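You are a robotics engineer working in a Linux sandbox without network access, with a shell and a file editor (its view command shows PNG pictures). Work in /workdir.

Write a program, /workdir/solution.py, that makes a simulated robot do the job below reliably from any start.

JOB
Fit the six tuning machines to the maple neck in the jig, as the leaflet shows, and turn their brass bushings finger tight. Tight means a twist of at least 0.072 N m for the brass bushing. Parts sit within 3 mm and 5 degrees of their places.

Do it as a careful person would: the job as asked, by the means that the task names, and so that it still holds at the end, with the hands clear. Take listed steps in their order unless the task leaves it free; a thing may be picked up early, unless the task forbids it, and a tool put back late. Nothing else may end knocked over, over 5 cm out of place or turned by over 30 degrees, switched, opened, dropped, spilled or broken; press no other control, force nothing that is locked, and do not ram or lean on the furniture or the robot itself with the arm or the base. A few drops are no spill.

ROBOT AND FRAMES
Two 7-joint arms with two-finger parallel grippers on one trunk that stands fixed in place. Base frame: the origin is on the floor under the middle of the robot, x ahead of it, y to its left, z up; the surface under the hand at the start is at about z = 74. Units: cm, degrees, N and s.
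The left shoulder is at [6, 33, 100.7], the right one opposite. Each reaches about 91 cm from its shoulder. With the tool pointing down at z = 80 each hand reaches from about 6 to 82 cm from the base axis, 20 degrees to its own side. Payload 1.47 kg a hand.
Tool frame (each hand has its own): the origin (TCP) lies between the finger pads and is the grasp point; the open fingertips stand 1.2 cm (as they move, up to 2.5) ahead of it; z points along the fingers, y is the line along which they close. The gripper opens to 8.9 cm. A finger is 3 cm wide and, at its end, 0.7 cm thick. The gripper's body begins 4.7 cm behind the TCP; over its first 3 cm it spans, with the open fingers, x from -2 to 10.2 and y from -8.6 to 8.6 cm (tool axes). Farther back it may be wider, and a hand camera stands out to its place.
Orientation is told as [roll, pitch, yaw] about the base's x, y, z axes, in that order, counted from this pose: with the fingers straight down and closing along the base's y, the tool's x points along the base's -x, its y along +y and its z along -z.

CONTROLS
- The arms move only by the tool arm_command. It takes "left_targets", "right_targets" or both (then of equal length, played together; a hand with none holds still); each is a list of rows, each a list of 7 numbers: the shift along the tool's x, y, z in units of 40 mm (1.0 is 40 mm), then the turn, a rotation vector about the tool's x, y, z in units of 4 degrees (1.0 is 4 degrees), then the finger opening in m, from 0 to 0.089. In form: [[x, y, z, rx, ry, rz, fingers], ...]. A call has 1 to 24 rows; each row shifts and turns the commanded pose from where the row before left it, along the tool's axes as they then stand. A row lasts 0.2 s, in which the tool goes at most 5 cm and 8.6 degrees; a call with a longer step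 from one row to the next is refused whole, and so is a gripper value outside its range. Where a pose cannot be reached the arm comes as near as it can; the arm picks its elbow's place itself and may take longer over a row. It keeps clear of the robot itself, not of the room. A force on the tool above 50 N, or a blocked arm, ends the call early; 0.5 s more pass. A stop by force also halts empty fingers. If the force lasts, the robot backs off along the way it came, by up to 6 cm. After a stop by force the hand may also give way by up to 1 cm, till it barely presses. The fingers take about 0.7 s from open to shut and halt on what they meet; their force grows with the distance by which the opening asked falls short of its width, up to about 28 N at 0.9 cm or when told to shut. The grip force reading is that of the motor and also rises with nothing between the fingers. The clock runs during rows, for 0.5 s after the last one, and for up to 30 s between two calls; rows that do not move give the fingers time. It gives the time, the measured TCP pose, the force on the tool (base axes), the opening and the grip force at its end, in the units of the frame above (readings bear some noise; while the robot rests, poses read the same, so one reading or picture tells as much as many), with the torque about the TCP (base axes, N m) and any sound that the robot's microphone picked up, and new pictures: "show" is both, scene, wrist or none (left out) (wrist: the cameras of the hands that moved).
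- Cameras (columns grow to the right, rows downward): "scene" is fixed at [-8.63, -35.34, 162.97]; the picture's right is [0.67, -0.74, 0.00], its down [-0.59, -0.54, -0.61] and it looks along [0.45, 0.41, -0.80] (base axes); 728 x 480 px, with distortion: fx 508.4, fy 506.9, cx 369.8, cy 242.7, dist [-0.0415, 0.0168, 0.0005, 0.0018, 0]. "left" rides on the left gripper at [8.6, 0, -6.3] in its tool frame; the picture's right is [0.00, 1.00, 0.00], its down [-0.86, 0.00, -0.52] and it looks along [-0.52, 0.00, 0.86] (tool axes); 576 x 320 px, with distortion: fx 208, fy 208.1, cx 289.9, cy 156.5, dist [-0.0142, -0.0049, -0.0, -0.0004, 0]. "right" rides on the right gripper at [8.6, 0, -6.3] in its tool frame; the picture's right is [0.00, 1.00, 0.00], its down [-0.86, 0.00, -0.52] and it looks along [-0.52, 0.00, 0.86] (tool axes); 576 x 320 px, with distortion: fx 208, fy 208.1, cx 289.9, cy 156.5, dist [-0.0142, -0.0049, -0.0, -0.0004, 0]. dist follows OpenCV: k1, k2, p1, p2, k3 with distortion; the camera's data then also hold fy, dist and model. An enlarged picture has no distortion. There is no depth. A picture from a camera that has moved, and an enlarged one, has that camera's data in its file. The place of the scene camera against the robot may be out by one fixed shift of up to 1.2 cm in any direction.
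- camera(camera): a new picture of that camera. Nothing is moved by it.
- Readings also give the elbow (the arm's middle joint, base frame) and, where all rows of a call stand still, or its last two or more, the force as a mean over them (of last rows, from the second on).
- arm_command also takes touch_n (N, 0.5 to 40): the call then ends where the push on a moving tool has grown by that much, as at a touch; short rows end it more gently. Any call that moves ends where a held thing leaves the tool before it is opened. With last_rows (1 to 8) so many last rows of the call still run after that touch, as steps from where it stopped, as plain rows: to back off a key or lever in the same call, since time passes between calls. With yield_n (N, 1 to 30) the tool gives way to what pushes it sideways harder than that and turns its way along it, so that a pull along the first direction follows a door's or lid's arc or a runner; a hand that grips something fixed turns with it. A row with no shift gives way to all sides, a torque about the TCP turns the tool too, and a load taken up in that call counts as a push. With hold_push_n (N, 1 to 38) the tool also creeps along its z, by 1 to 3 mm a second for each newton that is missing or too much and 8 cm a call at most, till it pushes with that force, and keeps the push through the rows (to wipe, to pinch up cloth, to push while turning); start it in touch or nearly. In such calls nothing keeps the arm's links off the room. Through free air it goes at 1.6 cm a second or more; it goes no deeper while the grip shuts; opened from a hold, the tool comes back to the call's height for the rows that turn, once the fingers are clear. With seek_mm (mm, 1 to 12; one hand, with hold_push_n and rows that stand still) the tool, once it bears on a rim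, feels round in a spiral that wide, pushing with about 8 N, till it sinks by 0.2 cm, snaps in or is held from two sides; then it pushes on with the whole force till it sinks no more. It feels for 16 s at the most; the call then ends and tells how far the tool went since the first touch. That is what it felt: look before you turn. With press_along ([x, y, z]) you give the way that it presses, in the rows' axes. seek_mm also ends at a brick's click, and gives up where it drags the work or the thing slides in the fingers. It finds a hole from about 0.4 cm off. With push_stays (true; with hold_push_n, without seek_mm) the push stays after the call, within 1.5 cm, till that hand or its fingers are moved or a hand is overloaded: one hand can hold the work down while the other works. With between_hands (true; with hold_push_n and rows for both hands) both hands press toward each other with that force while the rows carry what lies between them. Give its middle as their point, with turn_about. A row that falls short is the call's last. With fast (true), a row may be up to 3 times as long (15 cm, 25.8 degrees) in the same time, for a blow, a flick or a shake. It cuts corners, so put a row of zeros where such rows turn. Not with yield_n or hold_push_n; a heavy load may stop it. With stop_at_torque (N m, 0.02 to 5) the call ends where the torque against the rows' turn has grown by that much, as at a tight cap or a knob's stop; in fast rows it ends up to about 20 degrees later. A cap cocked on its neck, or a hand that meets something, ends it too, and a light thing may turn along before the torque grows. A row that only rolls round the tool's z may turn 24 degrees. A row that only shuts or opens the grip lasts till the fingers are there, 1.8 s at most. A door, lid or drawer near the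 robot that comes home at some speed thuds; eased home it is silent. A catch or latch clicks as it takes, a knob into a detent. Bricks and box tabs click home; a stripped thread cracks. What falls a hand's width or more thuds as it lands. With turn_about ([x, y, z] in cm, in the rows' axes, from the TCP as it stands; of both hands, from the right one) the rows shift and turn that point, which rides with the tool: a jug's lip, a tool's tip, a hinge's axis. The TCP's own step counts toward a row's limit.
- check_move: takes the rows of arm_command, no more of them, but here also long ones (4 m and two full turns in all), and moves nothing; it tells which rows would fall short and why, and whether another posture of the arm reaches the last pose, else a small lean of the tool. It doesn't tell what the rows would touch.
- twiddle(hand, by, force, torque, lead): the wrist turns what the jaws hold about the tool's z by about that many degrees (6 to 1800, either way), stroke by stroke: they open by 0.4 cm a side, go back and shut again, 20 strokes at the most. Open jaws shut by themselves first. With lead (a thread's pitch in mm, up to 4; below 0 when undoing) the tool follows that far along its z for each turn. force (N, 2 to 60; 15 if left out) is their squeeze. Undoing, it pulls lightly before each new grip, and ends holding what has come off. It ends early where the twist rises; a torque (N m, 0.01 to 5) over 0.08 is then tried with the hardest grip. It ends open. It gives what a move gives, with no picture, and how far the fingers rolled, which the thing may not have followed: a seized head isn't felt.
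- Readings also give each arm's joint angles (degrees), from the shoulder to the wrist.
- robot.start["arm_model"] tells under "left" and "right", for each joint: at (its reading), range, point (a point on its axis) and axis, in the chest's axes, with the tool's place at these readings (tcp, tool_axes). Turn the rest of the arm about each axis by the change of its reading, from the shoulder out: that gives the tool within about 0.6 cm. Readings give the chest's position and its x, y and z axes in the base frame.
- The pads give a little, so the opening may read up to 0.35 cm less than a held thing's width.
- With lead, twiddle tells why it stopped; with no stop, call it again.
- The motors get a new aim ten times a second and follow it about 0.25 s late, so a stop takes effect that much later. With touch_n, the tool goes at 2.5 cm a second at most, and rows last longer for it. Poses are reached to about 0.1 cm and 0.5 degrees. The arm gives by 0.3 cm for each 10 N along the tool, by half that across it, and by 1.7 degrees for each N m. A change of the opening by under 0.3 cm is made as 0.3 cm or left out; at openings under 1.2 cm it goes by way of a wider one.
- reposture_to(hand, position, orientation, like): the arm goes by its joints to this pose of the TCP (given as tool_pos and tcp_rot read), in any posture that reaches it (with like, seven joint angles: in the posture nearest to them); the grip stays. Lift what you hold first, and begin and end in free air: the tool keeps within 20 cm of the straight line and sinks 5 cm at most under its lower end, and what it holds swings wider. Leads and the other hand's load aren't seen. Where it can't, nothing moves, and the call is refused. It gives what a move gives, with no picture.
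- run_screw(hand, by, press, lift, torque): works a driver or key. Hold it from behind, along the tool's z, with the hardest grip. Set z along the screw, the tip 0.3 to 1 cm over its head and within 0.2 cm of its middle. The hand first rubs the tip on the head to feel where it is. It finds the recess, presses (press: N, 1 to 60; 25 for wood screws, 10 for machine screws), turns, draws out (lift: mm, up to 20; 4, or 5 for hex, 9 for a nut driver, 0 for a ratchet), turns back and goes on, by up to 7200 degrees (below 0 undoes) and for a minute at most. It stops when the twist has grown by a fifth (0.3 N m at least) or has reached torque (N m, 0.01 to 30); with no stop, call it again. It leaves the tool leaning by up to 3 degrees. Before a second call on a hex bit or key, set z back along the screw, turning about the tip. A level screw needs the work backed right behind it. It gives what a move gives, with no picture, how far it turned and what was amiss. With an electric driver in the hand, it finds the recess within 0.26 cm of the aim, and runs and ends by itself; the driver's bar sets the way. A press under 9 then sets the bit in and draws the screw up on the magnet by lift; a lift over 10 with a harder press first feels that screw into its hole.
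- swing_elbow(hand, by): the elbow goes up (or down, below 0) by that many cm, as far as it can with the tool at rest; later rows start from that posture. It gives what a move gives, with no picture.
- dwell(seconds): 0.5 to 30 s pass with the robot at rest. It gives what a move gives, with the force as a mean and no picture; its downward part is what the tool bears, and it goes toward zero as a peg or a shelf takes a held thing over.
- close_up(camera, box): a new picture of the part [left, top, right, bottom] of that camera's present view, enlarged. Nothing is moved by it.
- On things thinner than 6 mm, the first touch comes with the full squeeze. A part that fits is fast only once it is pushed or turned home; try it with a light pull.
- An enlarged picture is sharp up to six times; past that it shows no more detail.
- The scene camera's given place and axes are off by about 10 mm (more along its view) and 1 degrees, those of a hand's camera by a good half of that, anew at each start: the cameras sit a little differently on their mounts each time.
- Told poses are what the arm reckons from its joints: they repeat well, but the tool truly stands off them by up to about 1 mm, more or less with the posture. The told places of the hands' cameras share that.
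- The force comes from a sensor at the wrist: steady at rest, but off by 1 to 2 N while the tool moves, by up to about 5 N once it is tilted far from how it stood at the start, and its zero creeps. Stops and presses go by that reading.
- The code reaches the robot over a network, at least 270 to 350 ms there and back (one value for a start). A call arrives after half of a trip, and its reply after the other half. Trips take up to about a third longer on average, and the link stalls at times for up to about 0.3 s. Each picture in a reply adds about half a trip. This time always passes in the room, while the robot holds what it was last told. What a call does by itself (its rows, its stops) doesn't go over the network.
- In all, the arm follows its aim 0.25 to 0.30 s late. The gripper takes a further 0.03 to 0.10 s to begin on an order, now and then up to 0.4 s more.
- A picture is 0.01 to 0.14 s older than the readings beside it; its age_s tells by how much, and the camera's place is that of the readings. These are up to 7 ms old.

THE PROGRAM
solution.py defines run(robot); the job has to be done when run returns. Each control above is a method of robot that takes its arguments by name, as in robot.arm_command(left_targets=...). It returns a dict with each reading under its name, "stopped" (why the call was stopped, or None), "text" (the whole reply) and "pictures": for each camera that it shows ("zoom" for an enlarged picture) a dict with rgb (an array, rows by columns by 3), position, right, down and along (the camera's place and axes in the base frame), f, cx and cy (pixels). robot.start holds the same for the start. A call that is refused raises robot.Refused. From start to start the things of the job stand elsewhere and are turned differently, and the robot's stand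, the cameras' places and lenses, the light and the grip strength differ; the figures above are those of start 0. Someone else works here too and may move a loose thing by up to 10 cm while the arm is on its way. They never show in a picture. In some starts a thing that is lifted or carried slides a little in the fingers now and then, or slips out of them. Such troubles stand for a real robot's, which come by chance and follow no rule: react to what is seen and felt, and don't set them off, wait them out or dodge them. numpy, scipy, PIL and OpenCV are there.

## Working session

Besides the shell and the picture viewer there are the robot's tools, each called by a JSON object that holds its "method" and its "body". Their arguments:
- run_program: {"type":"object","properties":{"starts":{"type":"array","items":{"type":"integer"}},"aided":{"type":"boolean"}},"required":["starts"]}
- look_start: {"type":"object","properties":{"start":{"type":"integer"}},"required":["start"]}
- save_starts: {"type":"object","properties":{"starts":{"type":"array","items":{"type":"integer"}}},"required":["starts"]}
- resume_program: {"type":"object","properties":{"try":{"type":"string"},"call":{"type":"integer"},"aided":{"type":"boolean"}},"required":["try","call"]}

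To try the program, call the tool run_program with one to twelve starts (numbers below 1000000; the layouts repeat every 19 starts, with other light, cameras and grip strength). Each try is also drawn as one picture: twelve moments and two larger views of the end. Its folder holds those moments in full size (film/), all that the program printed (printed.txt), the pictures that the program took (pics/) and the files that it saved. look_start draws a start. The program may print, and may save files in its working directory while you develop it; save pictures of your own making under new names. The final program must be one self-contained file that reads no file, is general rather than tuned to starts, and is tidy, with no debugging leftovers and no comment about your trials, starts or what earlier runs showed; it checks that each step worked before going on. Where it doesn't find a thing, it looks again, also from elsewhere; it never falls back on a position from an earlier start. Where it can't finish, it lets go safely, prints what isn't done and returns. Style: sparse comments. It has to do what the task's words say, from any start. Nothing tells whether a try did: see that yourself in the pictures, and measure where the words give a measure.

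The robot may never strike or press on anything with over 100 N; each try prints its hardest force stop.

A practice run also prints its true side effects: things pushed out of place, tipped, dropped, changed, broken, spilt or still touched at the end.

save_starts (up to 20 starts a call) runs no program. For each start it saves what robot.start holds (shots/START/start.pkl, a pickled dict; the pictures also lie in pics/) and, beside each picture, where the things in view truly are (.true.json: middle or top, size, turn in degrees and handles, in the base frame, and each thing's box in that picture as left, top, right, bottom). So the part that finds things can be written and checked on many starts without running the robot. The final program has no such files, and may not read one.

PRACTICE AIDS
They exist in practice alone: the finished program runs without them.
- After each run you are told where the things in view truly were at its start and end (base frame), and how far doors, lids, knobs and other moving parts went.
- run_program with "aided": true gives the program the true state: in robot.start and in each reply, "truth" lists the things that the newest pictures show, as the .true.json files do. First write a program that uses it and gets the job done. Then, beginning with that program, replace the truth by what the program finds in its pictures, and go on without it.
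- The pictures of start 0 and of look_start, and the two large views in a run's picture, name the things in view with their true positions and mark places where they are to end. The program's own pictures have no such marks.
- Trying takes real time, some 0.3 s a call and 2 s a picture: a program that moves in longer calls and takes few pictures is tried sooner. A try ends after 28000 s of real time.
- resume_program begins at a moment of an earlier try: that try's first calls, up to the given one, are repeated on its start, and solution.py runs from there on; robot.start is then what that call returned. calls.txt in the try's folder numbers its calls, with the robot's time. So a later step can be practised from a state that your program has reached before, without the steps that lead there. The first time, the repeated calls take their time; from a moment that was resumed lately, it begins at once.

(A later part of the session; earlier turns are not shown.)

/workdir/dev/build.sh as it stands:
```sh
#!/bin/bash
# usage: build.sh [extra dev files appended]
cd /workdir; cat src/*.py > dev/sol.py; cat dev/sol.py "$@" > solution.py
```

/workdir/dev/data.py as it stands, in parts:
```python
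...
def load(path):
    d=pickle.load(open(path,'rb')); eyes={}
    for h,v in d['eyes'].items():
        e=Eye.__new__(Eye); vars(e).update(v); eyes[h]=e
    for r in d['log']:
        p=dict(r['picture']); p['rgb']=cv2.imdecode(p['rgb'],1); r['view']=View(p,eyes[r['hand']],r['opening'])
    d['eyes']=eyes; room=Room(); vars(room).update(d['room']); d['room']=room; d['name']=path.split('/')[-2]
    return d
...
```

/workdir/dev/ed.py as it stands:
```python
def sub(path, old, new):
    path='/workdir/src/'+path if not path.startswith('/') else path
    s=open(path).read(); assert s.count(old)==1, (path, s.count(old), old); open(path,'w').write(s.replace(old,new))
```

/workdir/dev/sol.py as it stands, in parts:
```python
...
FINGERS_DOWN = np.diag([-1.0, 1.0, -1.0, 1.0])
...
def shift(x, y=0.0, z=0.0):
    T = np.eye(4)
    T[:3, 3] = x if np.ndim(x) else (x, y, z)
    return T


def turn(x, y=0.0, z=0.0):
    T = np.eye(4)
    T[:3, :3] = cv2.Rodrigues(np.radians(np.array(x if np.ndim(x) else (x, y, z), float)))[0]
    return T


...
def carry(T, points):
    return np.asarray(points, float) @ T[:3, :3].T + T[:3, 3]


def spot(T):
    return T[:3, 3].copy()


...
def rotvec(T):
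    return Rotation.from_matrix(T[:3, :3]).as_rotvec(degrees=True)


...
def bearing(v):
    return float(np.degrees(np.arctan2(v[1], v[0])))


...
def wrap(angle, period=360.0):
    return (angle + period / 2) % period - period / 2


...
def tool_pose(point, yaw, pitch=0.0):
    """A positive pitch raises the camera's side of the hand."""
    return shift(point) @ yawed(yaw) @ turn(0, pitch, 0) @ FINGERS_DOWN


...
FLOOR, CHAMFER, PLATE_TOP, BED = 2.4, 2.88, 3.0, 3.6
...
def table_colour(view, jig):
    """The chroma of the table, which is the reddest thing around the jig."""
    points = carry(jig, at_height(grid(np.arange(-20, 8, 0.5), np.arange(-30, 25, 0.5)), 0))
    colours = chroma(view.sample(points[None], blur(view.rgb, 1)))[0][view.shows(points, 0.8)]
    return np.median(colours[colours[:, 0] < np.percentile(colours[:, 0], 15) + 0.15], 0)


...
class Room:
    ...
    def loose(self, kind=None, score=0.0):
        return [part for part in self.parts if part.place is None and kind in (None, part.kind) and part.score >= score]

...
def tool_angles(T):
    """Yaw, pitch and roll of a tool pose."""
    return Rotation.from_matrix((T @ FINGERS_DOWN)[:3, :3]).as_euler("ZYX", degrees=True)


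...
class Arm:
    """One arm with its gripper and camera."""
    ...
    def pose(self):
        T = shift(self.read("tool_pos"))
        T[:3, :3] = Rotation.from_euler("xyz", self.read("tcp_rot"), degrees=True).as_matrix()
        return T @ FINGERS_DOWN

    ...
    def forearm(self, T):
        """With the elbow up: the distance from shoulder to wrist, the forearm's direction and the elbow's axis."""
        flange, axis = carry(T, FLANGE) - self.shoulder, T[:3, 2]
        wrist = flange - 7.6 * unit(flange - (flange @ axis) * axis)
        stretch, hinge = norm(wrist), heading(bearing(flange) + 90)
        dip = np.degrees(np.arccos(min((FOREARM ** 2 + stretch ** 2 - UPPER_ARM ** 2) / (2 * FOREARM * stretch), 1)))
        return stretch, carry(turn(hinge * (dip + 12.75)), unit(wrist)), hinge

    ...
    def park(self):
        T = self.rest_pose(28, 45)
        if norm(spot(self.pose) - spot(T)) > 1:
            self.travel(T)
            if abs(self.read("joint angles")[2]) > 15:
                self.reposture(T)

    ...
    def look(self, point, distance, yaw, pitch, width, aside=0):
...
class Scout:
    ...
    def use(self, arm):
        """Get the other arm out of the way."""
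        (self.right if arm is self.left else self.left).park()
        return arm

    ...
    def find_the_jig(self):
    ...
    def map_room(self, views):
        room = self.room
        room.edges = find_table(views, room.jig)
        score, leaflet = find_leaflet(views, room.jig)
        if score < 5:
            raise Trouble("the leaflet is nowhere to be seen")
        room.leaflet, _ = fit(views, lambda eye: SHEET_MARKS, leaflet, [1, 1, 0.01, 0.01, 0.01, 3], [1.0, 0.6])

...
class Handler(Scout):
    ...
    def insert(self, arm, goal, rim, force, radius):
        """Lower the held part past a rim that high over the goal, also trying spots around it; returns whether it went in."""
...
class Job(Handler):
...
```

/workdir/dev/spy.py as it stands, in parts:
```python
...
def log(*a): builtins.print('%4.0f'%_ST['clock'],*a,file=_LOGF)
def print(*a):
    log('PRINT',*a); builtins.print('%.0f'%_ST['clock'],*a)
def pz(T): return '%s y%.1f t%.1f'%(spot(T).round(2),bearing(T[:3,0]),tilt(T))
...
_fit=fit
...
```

```bash
cd /workdir && cat dev/spy.py dev/lg.sh dev/show.py dev/mock.py dev/t7.py dev/t8.py dev/t12.py dev/data.py dev/layouts.py dev/ed.py; nproc
```

```text
# ---- dev logging
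import pickle, time, traceback, sys, builtins
_LOGF=open('log.txt','a',buffering=1); _PICS=open('pics.pkl','ab'); _ST={'clock':0,'n':0,'truth':None,'t0':time.time()}
def log(*a): builtins.print('%4.0f'%_ST['clock'],*a,file=_LOGF)
def print(*a):
    log('PRINT',*a); builtins.print('%.0f'%_ST['clock'],*a)
def pz(T): return '%s y%.1f t%.1f'%(spot(T).round(2),bearing(T[:3,0]),tilt(T))
_note=Arm.note
def note_spy(self,reply,aim=None):
    r=_note(self,reply,aim); _ST['clock']=reply['clock']
    extra=[l for l in reply['text'].split('\n') if not l.startswith(('left_','right_','chest','clock')) and 'joints allow' not in l]
    miss=(spot(self.pose)-spot(aim)).round(2) if aim is not None else ''
    log('   mv',self.name[0],spot(self.pose).round(2),tool_angles(self.pose).round(1),'u%.0f'%self.wrist(self.pose),'J',*np.round(self.read('joint angles')).astype(int),'w',self.read('grip_width'),'F',self.read('ft_force'),'M',self.read('wrist_torque'),'miss',miss,extra or '')
    return r
Arm.note=note_spy
_view=View.__init__
def view_spy(self,picture,eye,opening):
    _view(self,picture,eye,opening); _ST['n']+=1; self.n=_ST['n']
    p=dict(picture); p['rgb']=cv2.imencode('.jpg',p['rgb'],[1,97,cv2.IMWRITE_JPEG_SAMPLING_FACTOR,cv2.IMWRITE_JPEG_SAMPLING_FACTOR_444])[1]
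    who=[f.name for f in traceback.extract_stack()[-6:-1] if f.name not in('snap','look','<listcomp>','attempt')]
    pickle.dump(dict(n=self.n,picture=p,eye=dict(vars(eye)),opening=opening,who=who,truth=_ST['truth'],clock=_ST['clock']),_PICS); _PICS.flush()
    log('  pic',self.n,who[-1])
View.__init__=view_spy
_fit=fit
def fit(views,marks_of,T,slack,reaches,about=(0,0,0),**k):
    P,s=_fit(views,marks_of,T,slack,reaches,about,**k); who=traceback.extract_stack()[-2].name
    if who!='identify':
        ax=k.get('axes',np.eye(4))[:3,:3]
        log('  fit',who,[v.n for v in views],'%.2f'%s,pz(P),'d',((carry(P,about)-carry(T,about))@ax).round(2),(rotvec(P@inv(T))@ax).round(1))
        pickle.dump(dict(fit=who,views=[v.n for v in views],T=T,P=P,share=s,errors=[v.eye.error.copy() for v in views],told=[v.told for v in views],marks=[marks_of(carry(inv(P),spot(v.camera))) for v in views]),_PICS); _PICS.flush()
    return P,s
_identify=identify
def identify(views,kind,point):
    P,s=_identify(views,kind,point)
    log('  identify',kind.name,[v.n for v in views],'%.2f'%s,pz(P) if P is not None else None,'foot %.2f'%foot(kind.shape,P) if P is not None else '')
    if P is not None: pickle.dump(dict(fit='identify',views=[v.n for v in views],T=P,P=P,share=s,errors=[v.eye.error.copy() for v in views],told=[v.told for v in views],marks=[kind.marks(carry(inv(P),spot(v.camera))) for v in views]),_PICS)
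    return P,s
class Tap:
    def __init__(self,robot): self._r=robot; self.calls=0
    def __getattr__(self,name):
        a=getattr(self._r,name)
        if name in('start','Refused') or not callable(a): return a
        def call(**k):
            self.calls+=1; r=a(**k)
            if r.get('truth') and name in('camera','close_up'):
                _ST['truth']=r['truth']
                hand=[(t['name'][:4],t['centre'],t['yaw'],t['tilt']) for t in r['truth'] if t['name'][0] in 'tbm' and t['foot_top_z'][0]>75.2 and (t['name'][0]!='t' or t['foot_top_z'][0]>76.5 or t['tilt']>1)]
                if hand: log('  truth',*hand)
            return r
        return call
_persist=Job.attempt
def persist_spy(self,step,*a,**k):
    log('STEP',step.__name__,a,'call',self.robot.calls,'real %.0f'%(time.time()-_ST['t0']))
    try:
        st=dict(room=self.room,missed=self.missed,ready=self.ready,tight=self.tight,arms={m.name:{k:v for k,v in vars(m).items() if k not in('robot','reading','first_view')} for m in self.arms})
        open('state_%d.txt'%self.robot.calls,'w').write(freeze(st))
    except Exception as e: log('state',e)
    if STOP_AT and STOP_AT==(step.__name__,*a): raise Stuck('dev stop')
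    r=_persist(self,step,*a,**k)
    if step.__name__=='get_bearings' and self.ready:
        for m in self.arms: log('CAL',m.name,m.eye.error.round(2),pz(m.jig))
        log('PARTS',[(p.kind.name[0],p.middle[:2].round(1).tolist(),round(p.score,2)) for p in self.room.parts],'clutter',[(s.corners.min(0).round().tolist(),s.corners.max(0).round().tolist()) for s in self.room.clutter])
    return r
Job.attempt=persist_spy
import io,base64,zlib
class _P(pickle.Pickler):
    def persistent_id(self,o): return o.__name__ if isinstance(o,type) and o.__name__ in('Room','Part','Solid','Eye','Tuner','Bushing','Neck') else None
    def reducer_override(self,o):
        if type(o).__name__ in('Room','Part','Solid','Eye'): return (object.__new__,(type(o),),dict(vars(o)))
        return NotImplemented
class _U(pickle.Unpickler):
    def persistent_load(self,n): return globals()[n]
def freeze(o): b=io.BytesIO(); _P(b).dump(o); return base64.b64encode(zlib.compress(b.getvalue())).decode()
def thaw(s): return _U(io.BytesIO(zlib.decompress(base64.b64decode(s)))).load()
STOP_AT=None; STATE=None
_init=Job.__init__
def init_spy(self,robot):
    if STATE is None: return _init(self,robot)
    st=thaw(STATE); self.robot=robot; self.room,self.missed,self.ready,self.tight=st['room'],st['missed'],st['ready'],st['tight']
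    for n,v in st['arms'].items():
        a=Arm.__new__(Arm); vars(a).update(v); a.robot=robot; a.reading=robot.start
        if n+'_tool_pos' not in robot.start: a.reading=robot.dwell(seconds=0.5)
        setattr(self,n,a)
    self.arms=(self.left,self.right)
Job.__init__=init_spy
_run=run
def run(robot):
    np.set_printoptions(suppress=True,linewidth=200)
    try: _run(Tap(robot))
    finally: log('END real %.0f'%(time.time()-_ST['t0'])); builtins.print('clock %.0f real %.0f'%(_ST['clock'],time.time()-_ST['t0']))
#!/bin/bash
# lg.sh run from to [nomv]
awk -v a=$2 -v b=$3 '$1>=a && $1<=b' /workdir/runs/$1/log.txt | { [ -n "$4" ] && grep -v '   mv' || cat; } | sed -e 's/J [-0-9 ]*w/w/' -e 's/; the commanded.*//' -e "s/('mapl'[^)]*) *//" -e 's/stopped in row/row/' -e 's/  */ /g' | grep -v 'truth *$' | cut -c1-190
import sys; sys.path.insert(0,'/workdir/dev')
from data import *
def read(run):
    f=open(f'/workdir/runs/{run}/pics.pkl','rb'); P={}; F=[]
    while True:
        try: d=pickle.load(f)
        except EOFError: break
        if 'fit' in d: F.append(d)
        else:
            e=Eye.__new__(Eye); vars(e).update(d['eye']); p=dict(d['picture']); p['rgb']=cv2.imdecode(p['rgb'],1)
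            vars(e).setdefault('offset',np.zeros(3)); d['view']=View(p,e,d['opening']); P[d['n']]=d
    return P,F
def drawn(P,F,n,up=1.5,marks=True):
    v=P[n]['view']; im=cv2.resize(v.rgb,None,fx=up,fy=up,interpolation=cv2.INTER_CUBIC).clip(0,255).astype(np.uint8)
    cols=[(0,255,0),(0,255,255),(255,0,255),(255,255,0)]
    for c,f in enumerate([f for f in F if n in f['views']] if marks else []):
        k=f['views'].index(n); old=v.eye.error,v.told; v.eye.error,v.told=f['errors'][k],f['told'][k]
        pts=carry(f['P'],f['marks'][k][:,:3]); pts=pts[v.shows(pts)]
        for u in v.project(pts): cv2.circle(im,tuple(np.round((u+0.5)*up-0.5).astype(int)),1,cols[c%4],-1)
        v.eye.error,v.told=old
    cv2.putText(im,str(n),(5,20),0,0.6,(255,255,255),2)
    return im
if __name__=='__main__':
    P,F=read(sys.argv[1]); ns=[int(a) for a in sys.argv[2].split(',')]; up=float(sys.argv[3]) if len(sys.argv)>3 else 1.3
    sheet([drawn(P,F,abs(n),up,n>0) for n in ns],int(sys.argv[4]) if len(sys.argv)>4 else 2)
from layouts import *
class Mock:
    def __init__(self,s):
        self.start=pickle.load(open(f'/workdir/shots/{s}/start.pkl','rb')); self.r={k:v for k,v in self.start.items() if k!='pictures'}
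        self.T={h:start_view(self.start,h).tool for h in('left','right')}; self.rows=0; self.calls=0
    def arm_command(self,**k):
        self.calls+=1
        for h in self.T:
            for r in k.get(h+'_targets',[]):
                assert norm(r[:3])*4<=5 and norm(r[3:6])*4<=8.6,r
                self.T[h]=self.T[h]@shift(np.array(r[:3])*4)@turn(np.array(r[3:6])*4); self.r[h+'_grip_width']=r[6]*100; self.rows+=1
            self.r[h+'_tool_pos']=spot(self.T[h]).tolist(); self.r[h+'_tcp_rot']=tool_angles(self.T[h])[::-1].tolist()
        return dict(self.r)
def setup(s):
    m=Mock(s); job=Job(m); job.room.jig,views=job.find_the_jig()
    for v in views: v.eye.table=table_colour(v,job.room.jig)
    job.map_room(views); return m,job
if __name__=='__main__':
  Arm.snap=lambda self,*a,**k:None
  for s in range(19):
    m,job=setup(s); t=time.time(); out=[]
    for arm in job.arms:
        job.use(arm).fingers(2.2); mid=carry(job.room.jig,(0,0,PLATE_TOP))
        for yaw,pitch in ((0, 14), (90, 22), (90, -14), (-90, -8), (-90, 14)):
            try: arm.look(mid,22,yaw*arm.side,pitch,30); a=tool_angles(arm.pose); out.append('%d/%d/%d'%(a[0],a[1],norm(spot(arm.pose@arm.eye.mount)-mid)))
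            except Trouble as e: out.append(str(e))
        arm.look(carry(job.room.jig, (-2, 28 * arm.side + 10, 0)), 40, 0, 12, 200); out.append('|')
    print(s,spot(job.room.jig)[:2].round(),*out,m.rows,'%.1f'%(time.time()-t))
from mock import *
for s in range(19):
    m,job=setup(s); J=job.room.jig; out=[]
    for arm in job.arms:
        out.append('%s slack %s'%(arm.name[0],[round(arm.slack(tool_pose(carry(J,(x,y,7.9)),0)),1) for x,y in ((0,0),(2.1,3.8),(2.1,-3.8))]))
    T=[tool_pose(carry(J,(2.1,0,7.8)),y) for y in range(0,360,10)]
    print(s,spot(J)[:2].round(1),*out,'leaflet',(inv(J)@job.room.leaflet)[:2,3].round(1),'min clear %.1f'%clearance(T,HAND,job.room.furniture()[len(JIG):]).min())
import sys; sys.path.insert(0,'/workdir/dev')
from mock import *
import time
exec(open('/workdir/dev/spy.py').read().split('import io,base64,zlib')[1].split('STOP_AT=None')[0].join(['import io,base64,zlib','']))
m,job=setup(8)
st=thaw(open('/workdir/runs/017_start8/state_229.txt').read())
job.room=st['room']
for a in job.arms: a.room=job.room; a.jig=job.room.jig
for p in job.loose(Bushing):
    t=time.time(); solids=job.room.solids(p)
    goals=job.room.jig@shift(*POSTS[0],BED)@shift(0,0,THREAD_START+0.4)@np.array([yawed(a) for a in range(0,360,15)])
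    h=job.best_hold(p,fitting_holds(p),0.2,lambda arm,grip:arm.fits(goals@inv(grip),2.3,solids))
    print(p.middle.round(1), h and (h[0].name,spot(h[1]).round(2),tool_angles(h[1]).round()),time.time()-t)
p=job.loose(Bushing)[0]
for k in range(4):
  for kind in (Bushing,Tuner):
   for rest in kind.rests[k::4]:
    p=Part(kind,shift(40,-20,74.2)@yawed(30)@rest)
    t=time.time(); h=job.best_hold(p,righting_holds(p),0.05,lambda arm,grip:job.free_place(arm,p,grip) is not None)
    if h:
        g=inv(h[1])@p.pose; D=job.free_place(h[0],p,g)
        print(kind.name,'%.0f'%tilt(p.pose),h[0].name,tool_angles(h[1]).round(),carry(g,kind.handle).round(2),'->',tool_angles(D).round(),'%.0f'%tilt(D@g),'%.1f s'%(time.time()-t))
    else: print(kind.name,tilt(p.pose),None)
print(job.sweep(job.right,carry(job.room.jig,(2.1,3.8,5.5))))
from mock import *
exec(open('/workdir/dev/spy.py').read().split('import io,base64,zlib')[1].split('STOP_AT=None')[0].join(['import io,base64,zlib','']))
np.set_printoptions(suppress=True,precision=1,linewidth=200)
m,job=setup(1)
st=thaw(open('/workdir/runs/018_start1/state_185.txt').read())
job.room=st['room']
for a in job.arms: a.room=job.room; a.jig=job.room.jig
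arm=job.right; p=min(job.room.parts,key=lambda p:norm(p.middle-(74,-2,75)))
print(spot(job.room.jig),spot(job.room.leaflet),job.room.edges)
arm.aim=tool_pose((74.38,-3.55,81.73),60.9,-15); arm.reading=dict(arm.reading); arm.reading['right_joint angles']=[0]*6+[117]; arm.reading['right_grip_width']=0.55; arm.opening=0
arm.held=p; arm.grip=inv(shift(0,0,-3)@arm.aim)@p.pose
T=shift(0,0,5)@job.room.jig@SEATS[4]@inv(arm.grip)
print(tool_angles(T),spot(T),arm.wrist(T),arm.slack(T),arm.slack(arm.aim))
solids,boxes=job.room.solids(p),arm.boxes(0.55)
for stops in arm.routes(T):
    poses=[P for a,b in zip(stops,stops[1:]) for P in [a]+arm.course(a,b,2.0)]
    c=clearance(poses,boxes,solids); k=c.argmin()
    print(spot(stops[len(stops)//2]),'slack %.1f clear %.1f'%(min(map(arm.slack,poses)),c.min()),spot(poses[k]),np.argmin([clearance([poses[k]],boxes,[s])[0] for s in solids]))
from sol import *
import pickle,glob,time,sys
def load(path):
    d=pickle.load(open(path,'rb')); eyes={}
    for h,v in d['eyes'].items():
        e=Eye.__new__(Eye); vars(e).update(v); eyes[h]=e
    for r in d['log']:
        p=dict(r['picture']); p['rgb']=cv2.imdecode(p['rgb'],1); r['view']=View(p,eyes[r['hand']],r['opening'])
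    d['eyes']=eyes; room=Room(); vars(room).update(d['room']); d['room']=room; d['name']=path.split('/')[-2]
    return d
def sheet(ims,cols,out='/tmp/m.png',scale=1):
    ims=[cv2.resize(np.clip(i,0,255).astype(np.uint8),None,fx=scale,fy=scale,interpolation=cv2.INTER_AREA) for i in ims]
    ims=[np.dstack([i]*3) if i.ndim==2 else i for i in ims]
    h=max(i.shape[0] for i in ims); w=max(i.shape[1] for i in ims)
    M=np.zeros((h*((len(ims)+cols-1)//cols),w*cols,3),np.uint8)
    for k,i in enumerate(ims): M[k//cols*h:k//cols*h+i.shape[0],k%cols*w:k%cols*w+i.shape[1]]=i
    cv2.imwrite(out,M[...,::-1])
import json,pickle,numpy as np,cv2
from t1 import *
def things(s):
    out=[]
    for c in ('scene','left','right'):
        for x in json.load(open(f'/workdir/shots/{s}/pics/000_{c}.true.json'))['things']:
            if not any(y['name']==x['name'] and norm(np.array(y['centre'])-x['centre'])<0.5 for y in out): out.append(x)
    return out
if __name__=='__main__':
  tiles=[]
  for s in range(19):
    th=things(s)+[x for x in things(s+19) if not any(y['name']==x['name'] and norm(np.array(y['centre'])-x['centre'])<3 for y in things(s))]
    d=pickle.load(open(f'/workdir/shots/{s}/start.pkl','rb'))
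    sc,T=max((find_jig(start_view(d,h),(52,0),36) for h in('left','right')),key=lambda a:a[0])
    im=np.full((330,480,3),255,np.uint8); k=3.4
    def px(p): return (int((85-p[1])*k),int((100-p[0])*k))
    def poly(P,c): cv2.polylines(im,[np.array([px(p) for p in P])],True,c,1)
    poly(carry(T,at_height(PLATE,0)),(0,0,0)); poly(carry(T,at_height(rectangle(-4.3,4.3,7,51),0)),(0,0,0))
    for sy in(33,-33): cv2.circle(im,px((6,sy)),int(72*k),(200,200,200),1)
    for x in th:
        A=shift(x['centre'])@yawed(x['yaw']); a,b=np.array(x['size'][:2])/2
        if x['name']=='brass bushing': cv2.circle(im,px(x['centre']),3,(0,140,255) if x['tilt']<10 else (0,0,255),-1)
        else: poly(carry(A,at_height(rectangle(-a,a,-b,b),0)),{'t':(255,0,0),'m':(0,150,0),'l':(150,0,150),'s':(0,100,150)}[x['name'][0]])
        if x['name'][0]=='m': cv2.circle(im,px(carry(A,[a-6,0,0])),4,(0,150,0),-1)
    cv2.putText(im,'%d  n=%d'%(s,len(th)),(5,20),0,0.6,(0,0,0),2); cv2.rectangle(im,(0,0),(479,329),(0,0,0),1); tiles.append(im)
  tiles.append(tiles[0]*0)
  cv2.imwrite('/tmp/lay.png',np.vstack([np.hstack(tiles[i:i+4]) for i in range(0,20,4)]))
def sub(path, old, new):
    path='/workdir/src/'+path if not path.startswith('/') else path
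    s=open(path).read(); assert s.count(old)==1, (path, s.count(old), old); open(path,'w').write(s.replace(old,new))
2
```

```bash
cd /workdir && python - <<'E'
import sys; sys.path.insert(0,'dev')
from ed import sub
P='/workdir/dev/spy.py'
sub(P,'''_fit=fit
def fit(views,marks_of,T,slack,reaches,about=(0,0,0),**k):
    P,s=_fit(views,marks_of,T,slack,reaches,about,**k); who=traceback.extract_stack()[-2].name
    if who!='identify':
        ax=k.get('axes',np.eye(4))[:3,:3]
        log('  fit',who,[v.n for v in views],'%.2f'%s,pz(P),'d',((carry(P,about)-carry(T,about))@ax).round(2),(rotvec(P@inv(T))@ax).round(1))
        pickle.dump(dict(fit=who,views=[v.n for v in views],T=T,P=P,share=s,errors=[v.eye.error.copy() for v in views],told=[v.told for v in views],marks=[marks_of(carry(inv(P),spot(v.camera))) for v in views]),_PICS); _PICS.flush()
    return P,s
_identify=identify
def identify(views,kind,point):
    P,s=_identify(views,kind,point)''','''_fit=fit
def _logfit(who,views,marks_of,T,P,s,about,k):
    ax=k.get('axes',np.eye(4))[:3,:3]
    log('  fit',who,[v.n for v in views],'%.2f'%s,pz(P),'d',((carry(P,about)-carry(T,about))@ax).round(2),(rotvec(P@inv(T))@ax).round(1))
    pickle.dump(dict(fit=who,views=[v.n for v in views],T=T,P=P,share=s,errors=[v.eye.error.copy() for v in views],told=[v.told for v in views],marks=[marks_of(carry(inv(P),spot(v.camera))) for v in views]),_PICS); _PICS.flush()
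def fit(views,marks_of,T,slack,reaches,about=(0,0,0),**k):
    P,s=_fit(views,marks_of,T,slack,reaches,about,**k); who=traceback.extract_stack()[-2].name
    if who not in('identify','<genexpr>','<listcomp>'): _logfit(who,views,marks_of,T,P,s,about,k)
    return P,s
_best_fit=best_fit
def best_fit(views,marks_of,starts,slack,reaches,about=(0,0,0),**k):
    P,s=_best_fit(views,marks_of,starts,slack,reaches,about,**k)
    _logfit(traceback.extract_stack()[-2].name,views,marks_of,starts[0],P,s,about,k)
    return P,s
_identify=identify
def identify(views,kind,point,known):
    P,s=_identify(views,kind,point,known)''')
sub('/workdir/dev/t8.py','for p in job.loose(Bushing):','for p in job.room.loose(Bushing):')
sub('/workdir/dev/t8.py','p=job.loose(Bushing)[0]','p=job.room.loose(Bushing)[0]')
E
cat > dev/mock.py <<'E'
from layouts import *
class Mock:
    class Refused(Exception): pass
    def __init__(self,s):
        self.start=pickle.load(open(f'/workdir/shots/{s}/start.pkl','rb')); self.r={k:v for k,v in self.start.items() if k!='pictures'}
        self.T={}
        for h in ('left','right'):
            T=shift(self.r[h+'_tool_pos']); T[:3,:3]=Rotation.from_euler('xyz',self.r[h+'_tcp_rot'],degrees=True).as_matrix(); self.T[h]=T@FINGERS_DOWN
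        self.rows=0; self.calls=0; self.job=None
    def sync(self):
        for h in self.T:
            self.r[h+'_tool_pos']=spot(self.T[h]).tolist(); self.r[h+'_tcp_rot']=tool_angles(self.T[h])[::-1].tolist()
            if self.job:
                a=getattr(self.job,h); j=list(self.r[h+'_joint angles']); ang=bearing(a.forearm(self.T[h])[1]@self.T[h][:3,:3]); old=a.side*j[6]
                self.r[h+'_joint angles']=[0,0,0,120,0,60,a.side*(old+wrap(ang-old))]
        return dict(self.r,stopped=None)
    def arm_command(self,**k):
        self.calls+=1
        for h in self.T:
            for r in k.get(h+'_targets',[]):
                assert norm(r[:3])*4<=5 and norm(r[3:6])*4<=8.6,r
                self.T[h]=self.T[h]@shift(np.array(r[:3])*4)@turn(np.array(r[3:6])*4); self.r[h+'_grip_width']=r[6]*100; self.rows+=1; self.sync()
        return self.sync()
    def reposture_to(self,hand,position,orientation,like):
        self.T[hand]=tool_pose(position,orientation[2],orientation[1]); self.r[hand+'_joint angles']=like; return self.sync()
def setup(s):
    m=Mock(s); job=Job(m); m.job=job; job.room.jig,views=job.find_the_jig()
    for v in views: v.eye.table=table_colour(v,job.room.jig)
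    job.map_room(views); return m,job
if __name__=='__main__':
  Arm.snap=lambda self,*a,**k:None
  for s in range(19):
    m,job=setup(s); t=time.time(); out=[]
    for arm in job.arms: arm.opening=2.2; arm.park()
    for arm in job.arms:
        job.use(arm); mid=carry(job.room.jig,(0,0,PLATE_TOP))
        for yaw,pitch,aside in ((0, 14, -12), (90, 22, 0), (90, -12, 11), (-90, -8, 0), (-90, 14, -11), (-40, 5, 11)):
            try: arm.look(mid,22,yaw*arm.side,pitch,30,aside*arm.side); a=tool_angles(arm.pose); out.append('%d/%d/%d'%(a[0],a[1],norm(spot(arm.pose@arm.eye.mount)-mid)))
            except Trouble as e: out.append(str(e))
        arm.look(carry(job.room.jig, (-2, 28 * arm.side + 10, 0)), 40, 0, 12, 200); out.append('|')
    print(s,spot(job.room.jig)[:2].round(),*out,m.rows,'%.1f'%(time.time()-t))
E
dev/build.sh && cd dev && (timeout 500 python mock.py; timeout 200 python t8.py) 2>&1 | cut -c1-220; python -m pyflakes sol.py 2>&1 | head
```

```text
0 [43.  4.] 14/13/25 89/22/22 89/-11/24 -90/-8/21 -90/13/24 -9/5/24 | -14/13/25 -89/22/22 -89/-11/24 90/-8/22 90/13/24 9/5/24 | 331 1.1
1 [53. 14.] 30/14/25 90/21/21 90/-12/24 -89/-7/22 -90/14/24 -69/5/24 | 0/13/25 -90/21/21 -105/11/24 89/-8/21 89/-9/24 24/-6/24 | 274 1.0
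2 [48.  9.] 30/13/25 90/21/21 75/-12/24 -89/-7/22 -104/14/24 -84/4/24 | -14/13/25 -89/22/22 -89/0/24 89/-8/22 90/1/24 9/5/24 | 272 1.0
3 [64.  4.] 30/13/25 90/21/21 29/-11/24 -90/-7/21 -74/-9/24 -70/5/24 | -14/14/25 -89/22/22 -105/24/24 90/-8/22 59/-9/24 85/5/24 | 272 0.9
4 [58.  3.] 30/14/25 90/21/21 45/-11/24 -89/-8/22 -89/1/24 -85/4/24 | -14/13/25 -89/22/22 -105/12/24 89/-8/21 89/-10/24 9/5/24 | 273 0.9
5 [48.  3.] 14/13/25 90/22/22 89/-11/24 -90/-8/22 -90/13/24 -9/4/24 | -14/14/25 -89/22/22 -74/-11/24 89/-8/21 90/13/24 9/5/24 | 333 1.1
6 [44. -7.] 14/13/25 89/22/21 74/-11/24 -90/-7/21 -90/14/24 -9/5/24 | -30/14/25 -90/21/21 -75/-12/24 89/-7/22 105/14/24 10/5/24 | 308 1.1
7 [48. 13.] 30/14/25 90/21/21 90/-12/24 -89/-7/22 -90/14/24 -69/5/24 | 0/13/25 -90/21/22 -90/11/24 89/-7/22 89/1/24 24/5/24 | 270 1.0
8 [48. 13.] 30/14/25 90/21/22 90/-12/24 -89/-7/21 -89/14/24 -69/4/24 | 0/13/25 -90/21/22 -90/11/24 89/-8/21 89/1/24 24/4/24 | 270 1.0
9 [43. 12.] 30/14/25 90/21/22 90/-12/24 -89/-7/21 -90/14/24 -84/5/24 | 0/14/25 -90/21/21 -90/0/24 89/-8/22 89/1/24 24/4/24 | 268 1.0
10 [53. -2.] 15/13/25 90/22/22 90/0/24 -89/-8/22 -89/1/24 -9/5/24 | -14/13/25 -89/22/22 -89/0/24 89/-8/22 90/13/24 9/4/24 | 327 1.0
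11 [48. -1.] 14/13/25 89/22/22 89/-11/24 -90/-7/21 -90/14/24 -9/5/24 | -14/14/25 -89/22/22 -89/-11/24 90/-7/21 90/14/24 9/5/24 | 335 1.1
12 [57. -2.] 14/13/25 89/22/22 89/12/24 -89/-8/21 -75/1/24 -9/4/24 | -30/13/25 -90/21/21 -105/0/24 90/-7/21 90/2/24 -4/4/24 | 315 0.9
13 [54.  3.] 30/14/25 90/21/21 90/0/24 -89/-8/21 -104/14/24 -84/4/24 | -14/13/25 -89/22/21 -104/0/24 90/-8/22 90/2/24 10/5/24 | 258 1.0
14 [53.  8.] 29/13/25 89/21/21 89/-12/24 -90/-7/22 -90/14/24 -84/5/24 | -14/13/25 -89/22/22 -89/12/24 90/-8/21 74/1/24 9/4/24 | 266 1.0
15 [49.  3.] 30/13/25 89/21/21 74/-12/24 -89/-7/22 -104/14/24 -10/5/24 | -14/14/25 -89/22/22 -59/-11/24 90/-8/22 105/14/24 10/5/24 | 332 1.1
16 [49. -1.] 14/14/25 89/22/22 74/-11/24 -90/-7/22 -90/14/24 -9/4/24 | -14/13/25 -89/22/22 -89/-11/24 90/-8/21 90/13/24 9/5/24 | 335 1.1
17 [54.  3.] 30/14/25 90/21/21 90/0/24 -89/-7/21 -89/14/24 -85/5/24 | -14/14/25 -89/22/21 -89/12/24 89/-8/22 89/1/24 10/5/24 | 261 1.0
18 [49. -3.] 14/13/25 89/22/22 89/0/24 -89/-8/22 -90/13/24 -9/4/24 | -14/14/25 -89/22/22 -74/-11/24 89/-8/22 75/14/24 9/5/24 | 335 1.1
[ 48.2 -17.   75.2] ('right', array([ 48.23, -16.99,  77.14]), array([-53.,   0.,  -0.])) 0.5381860733032227
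[ 44.5 -14.   75.2] ('right', array([ 44.53, -13.99,  77.14]), array([-45.,   0.,  -0.])) 0.5449690818786621
[ 50.5 -10.2  75.2] ('right', array([ 50.55, -10.15,  77.14]), array([-45.,   0.,  -0.])) 0.5388927459716797
[43.3 -4.1 75.2] ('right', array([43.28, -4.09, 77.14]), array([-38.,   0.,  -0.])) 0.5402698516845703
[53.7 -5.1 75.2] ('right', array([53.74, -5.05, 77.14]), array([-45.,   0.,  -0.])) 0.5426497459411621
[40.   7.5 75.2] ('right', array([39.1 ,  7.5 , 77.14]), array([180.,  -0.,   0.])) 0.4177851676940918
bushing 0 right [-50.   0.   0.] [-0.    0.    1.78] -> [-39.   0.   0.] 0 3.3 s
tuning machine 0 right [-50.   0.   0.] [0.   0.   1.78] -> [-39.   0.   0.] 0 8.1 s
tuning machine 104 right [-60.   0.   0.] [0.95 0.   2.13] -> [-159.  -34.    0.] 70 0.1 s
bushing 180 right [-50.   0.   0.] [-0.95 -0.    2.13] -> [-39.  56.   0.] 124 1.3 s
tuning machine 90 right [-150.  -30.    0.] [-0.5   0.    2.13] -> [-39.  56.   0.] 4 0.6 s
tuning machine 105 right [-161.    0.    0.] [-0.95  0.    2.13] -> [-39.  56.   0.] 49 0.1 s
bushing 71 right [120.   0.   0.] [-0.95 -0.    2.13] -> [-39.  56.   0.] 15 0.8 s
tuning machine 90 left [ 30. -20.   0.] [-0.    0.    2.13] -> [-114.   56.    0.] 14 0.3 s
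tuning machine 105 right [-159.    0.    0.] [0.95 0.   2.13] -> [-159.  -34.    0.] 71 0.2 s
bushing 109 right [120.   0.   0.] [-0.95  0.    2.13] -> [-39.  56.   0.] 53 0.8 s
tuning machine 90 right [120. -20.   0.] [0.   0.   2.13] -> [-39.  56.   0.] 14 0.4 s
tuning machine 134.99999999997135 None
[363.36285113 348.36285113 333.36285113 318.36285113 303.36285113
 288.36285113 273.36285113 258.36285113 243.36285113 228.36285113
 213.36285113 198.36285113 183.36285113 168.36285113 153.36285113
 138.36285113 123.36285113 108.36285113  93.36285113]
python3.13: No module named pyflakes
```

```bash
cd /workdir && grep -h "fit pick_neck\|fit sight_neck\|fit lay_neck" runs/01[78]*/log.txt | cut -c1-150; ls runs | tail -12; grep -h "left the tool" runs/01[5-8]*/log.txt | cut -c1-100
```

```text
 409   fit pick_neck [73, 74] 0.98 [35.08  5.12 74.05] y-4.3 t0.0 d [ 0.13 -0.18 -0.04] [0.  0.  0.1]
 414   fit pick_neck [76] 0.88 [35.03  4.88 74.03] y-4.4 t0.0 d [-0.01 -0.25 -0.03] [-0.   0.  -0.1]
 431   fit sight_neck [78, 79] 0.85 [48.8   8.49 82.78] y0.4 t0.4 d [ 0.09  0.22 -0.01] [ 0.5 -0.2  0.6]
 436   fit sight_neck [80, 81] 0.83 [48.35  8.28 82.29] y-0.5 t0.2 d [0.01 0.04 0.04] [ 0.1  0.1 -0.5]
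 439   fit sight_neck [82, 83] 0.87 [48.55  8.16 80.67] y-0.1 t0.3 d [ 0.01  0.01 -0.02] [-0.   0.1 -0. ]
 452   fit lay_neck [84] 0.90 [48.54  8.15 77.65] y0.0 t0.4 d [ 0.07 -0.05 -0.05] [0.1 0.4 0.1]
 380   fit pick_neck [60, 61] 0.95 [34.38 18.45 74.17] y4.8 t0.0 d [ 0.16 -0.32 -0.06] [0.  0.  0.1]
 390   fit pick_neck [63] 0.93 [34.39 18.05 74.14] y4.7 t0.0 d [ 0.07 -0.39 -0.03] [-0.  -0.  -0.2]
 406   fit sight_neck [65, 66] 0.78 [48.45 13.93 82.37] y0.1 t0.7 d [-0.14  0.54 -0.19] [0.7 0.1 0.1]
 411   fit sight_neck [67, 68] 0.79 [48.55 13.28 82.14] y0.1 t0.3 d [ 0.04 -0.04 -0.05] [ 0.   0.1 -0.1]
 414   fit sight_neck [69, 70] 0.82 [48.53 13.27 80.81] y0.1 t0.1 d [ 0.04 -0.    0.08] [0.1 0.1 0.1]
 428   fit lay_neck [71] 0.88 [48.37 13.13 77.71] y0.1 t0.2 d [-0.01 -0.06 -0.13] [0.  0.2 0. ]
 544   fit pick_neck [90, 91] 0.93 [29.56  2.53 74.11] y-3.0 t0.0 d [ 0.02 -0.46 -0.06] [0. 0. 0.]
 548   fit pick_neck [93] 0.86 [29.53  2.16 74.08] y-3.0 t0.0 d [ 0.01 -0.37 -0.03] [-0.   0.  -0.1]
 564   fit sight_neck [95, 96] 0.82 [43.35  3.58 82.64] y-0.5 t0.0 d [-0.08  0.46 -0.23] [-0.   0.1  0.2]
 566   fit sight_neck [97, 98] 0.80 [43.6   3.15 82.24] y-0.0 t0.2 d [ 0.05 -0.01 -0.02] [-0.1 -0.1 -0. ]
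 570   fit sight_neck [99, 100] 0.92 [43.5   3.17 80.63] y-0.0 t0.1 d [ 0.02 -0.01  0.04] [ 0.1 -0.  -0. ]
 582   fit lay_neck [101] 0.86 [43.55  3.14 77.77] y-0.0 t0.2 d [ 0.07 -0.02  0.  ] [-0.1  0.2 -0.1]
 510   fit pick_neck [78, 79] 0.99 [39.7  19.   74.14] y3.0 t0.0 d [ 0.08  0.03 -0.01] [0.  0.  0.1]
 515   fit pick_neck [81] 1.00 [39.72 18.65 74.13] y2.9 t0.0 d [ 0.06 -0.34 -0.02] [-0.  -0.  -0.1]
 532   fit sight_neck [83, 84] 0.82 [53.65 13.68 82.81] y0.2 t0.2 d [0.04 0.48 0.06] [0.1 0.3 0. ]
 534   fit sight_neck [85, 86] 0.85 [53.62 13.32 82.2 ] y0.1 t0.3 d [ 0.05 -0.01 -0.06] [-0.  0. -0.]
 538   fit sight_neck [87, 88] 0.88 [53.61 13.3  80.84] y0.2 t0.4 d [-0.03 -0.03 -0.05] [-0.  0.  0.]
 551   fit lay_neck [89] 0.91 [53.51 13.19 77.76] y-0.1 t0.7 d [ 0.07 -0.01 -0.  ] [-0.   0.7 -0.1]
 506   fit pick_neck [76, 77] 0.99 [54.37 61.65 74.15] y175.5 t0.0 d [ 0.06  0.04 -0.01] [-0.  0.  0.]
 515   fit pick_neck [79] 0.97 [54.38 61.88 74.13] y175.4 t0.0 d [-0.    0.23 -0.02] [ 0. -0. -0.]
 543   fit sight_neck [81, 82] 0.87 [63.97  3.28 82.58] y0.4 t0.9 d [ 0.14  0.19 -0.04] [ 0.7 -0.3  0.5]
 546   fit sight_neck [83, 84] 0.84 [63.54  3.09 82.35] y-0.1 t0.1 d [-0.03 -0.02 -0.03] [ 0.2  0.  -0. ]
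 549   fit sight_neck [85, 86] 0.87 [63.62  3.17 80.8 ] y-0.0 t0.1 d [-0.    0.01  0.02] [0.  0.1 0. ]
 561   fit lay_neck [87] 0.89 [63.6   3.1  77.75] y0.0 t0.0 d [ 0.06 -0.11 -0.02] [-0. -0.  0.]
 457   fit pick_neck [73, 74] 0.95 [34.4  18.48 74.33] y4.9 t0.0 d [ 0.1  -0.39 -0.06] [0.  0.  0.1]
 467   fit pick_neck [76] 0.91 [34.41 18.08 74.3 ] y4.7 t0.0 d [ 0.09 -0.39 -0.03] [-0.  -0.  -0.2]
 484   fit sight_neck [78, 79] 0.90 [48.46 13.85 81.12] y-0.0 t3.5 d [-0.1   0.4  -0.52] [ 3.4 -0.   0.3]
 488   fit sight_neck [80, 81] 0.80 [48.53 13.36 82.19] y-0.1 t0.6 d [ 0.05 -0.   -0.06] [ 0.6 -0.  -0.1]
 492   fit sight_neck [82, 83] 0.90 [48.45 13.29 80.79] y-0.2 t0.3 d [0.02 0.04 0.06] [ 0.1 -0.   0.1]
 504   fit lay_neck [84] 0.89 [48.41 13.19 77.99] y0.2 t0.3 d [ 0.06 -0.07 -0.  ] [0.3 0.2 0.1]
017_start0
017_start2
017_start8
018_start0
018_start1
018_start3
018_start8
019_start0
020_start3
021_start0
022_start0
023_start0
1824    mv r [46.44  4.4  82.4 ] [ 9.3 -0.2 -0. ] u146 J 29 26 16 108 -9 47 -140 w 0.57 F [0.2, -0.8
 485    mv r [46.21  4.29 85.66] [-161.6    0.1    0. ] u-24 J 20 24 26 107 -13 52 33 w 0.0 F [0.0, 
 369    mv r [ 50.37 -23.27  86.2 ] [174.9   0.   -0.2] u-17 J 3 5 10 129 -1 45 18 w 0.0 F [-0.4, -0
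 216    mv r [50.19  0.49 83.1 ] [-75.1  -0.1  -0.1] u68 J 19 27 20 107 -12 49 -60 w 0.0 F [0.2, -0.
1082    mv r [49.    6.61 84.98] [-87.3  -0.2  -0.1] u50 J 24 31 22 97 -14 55 -41 w 0.0 F [0.3, 0.5,
```

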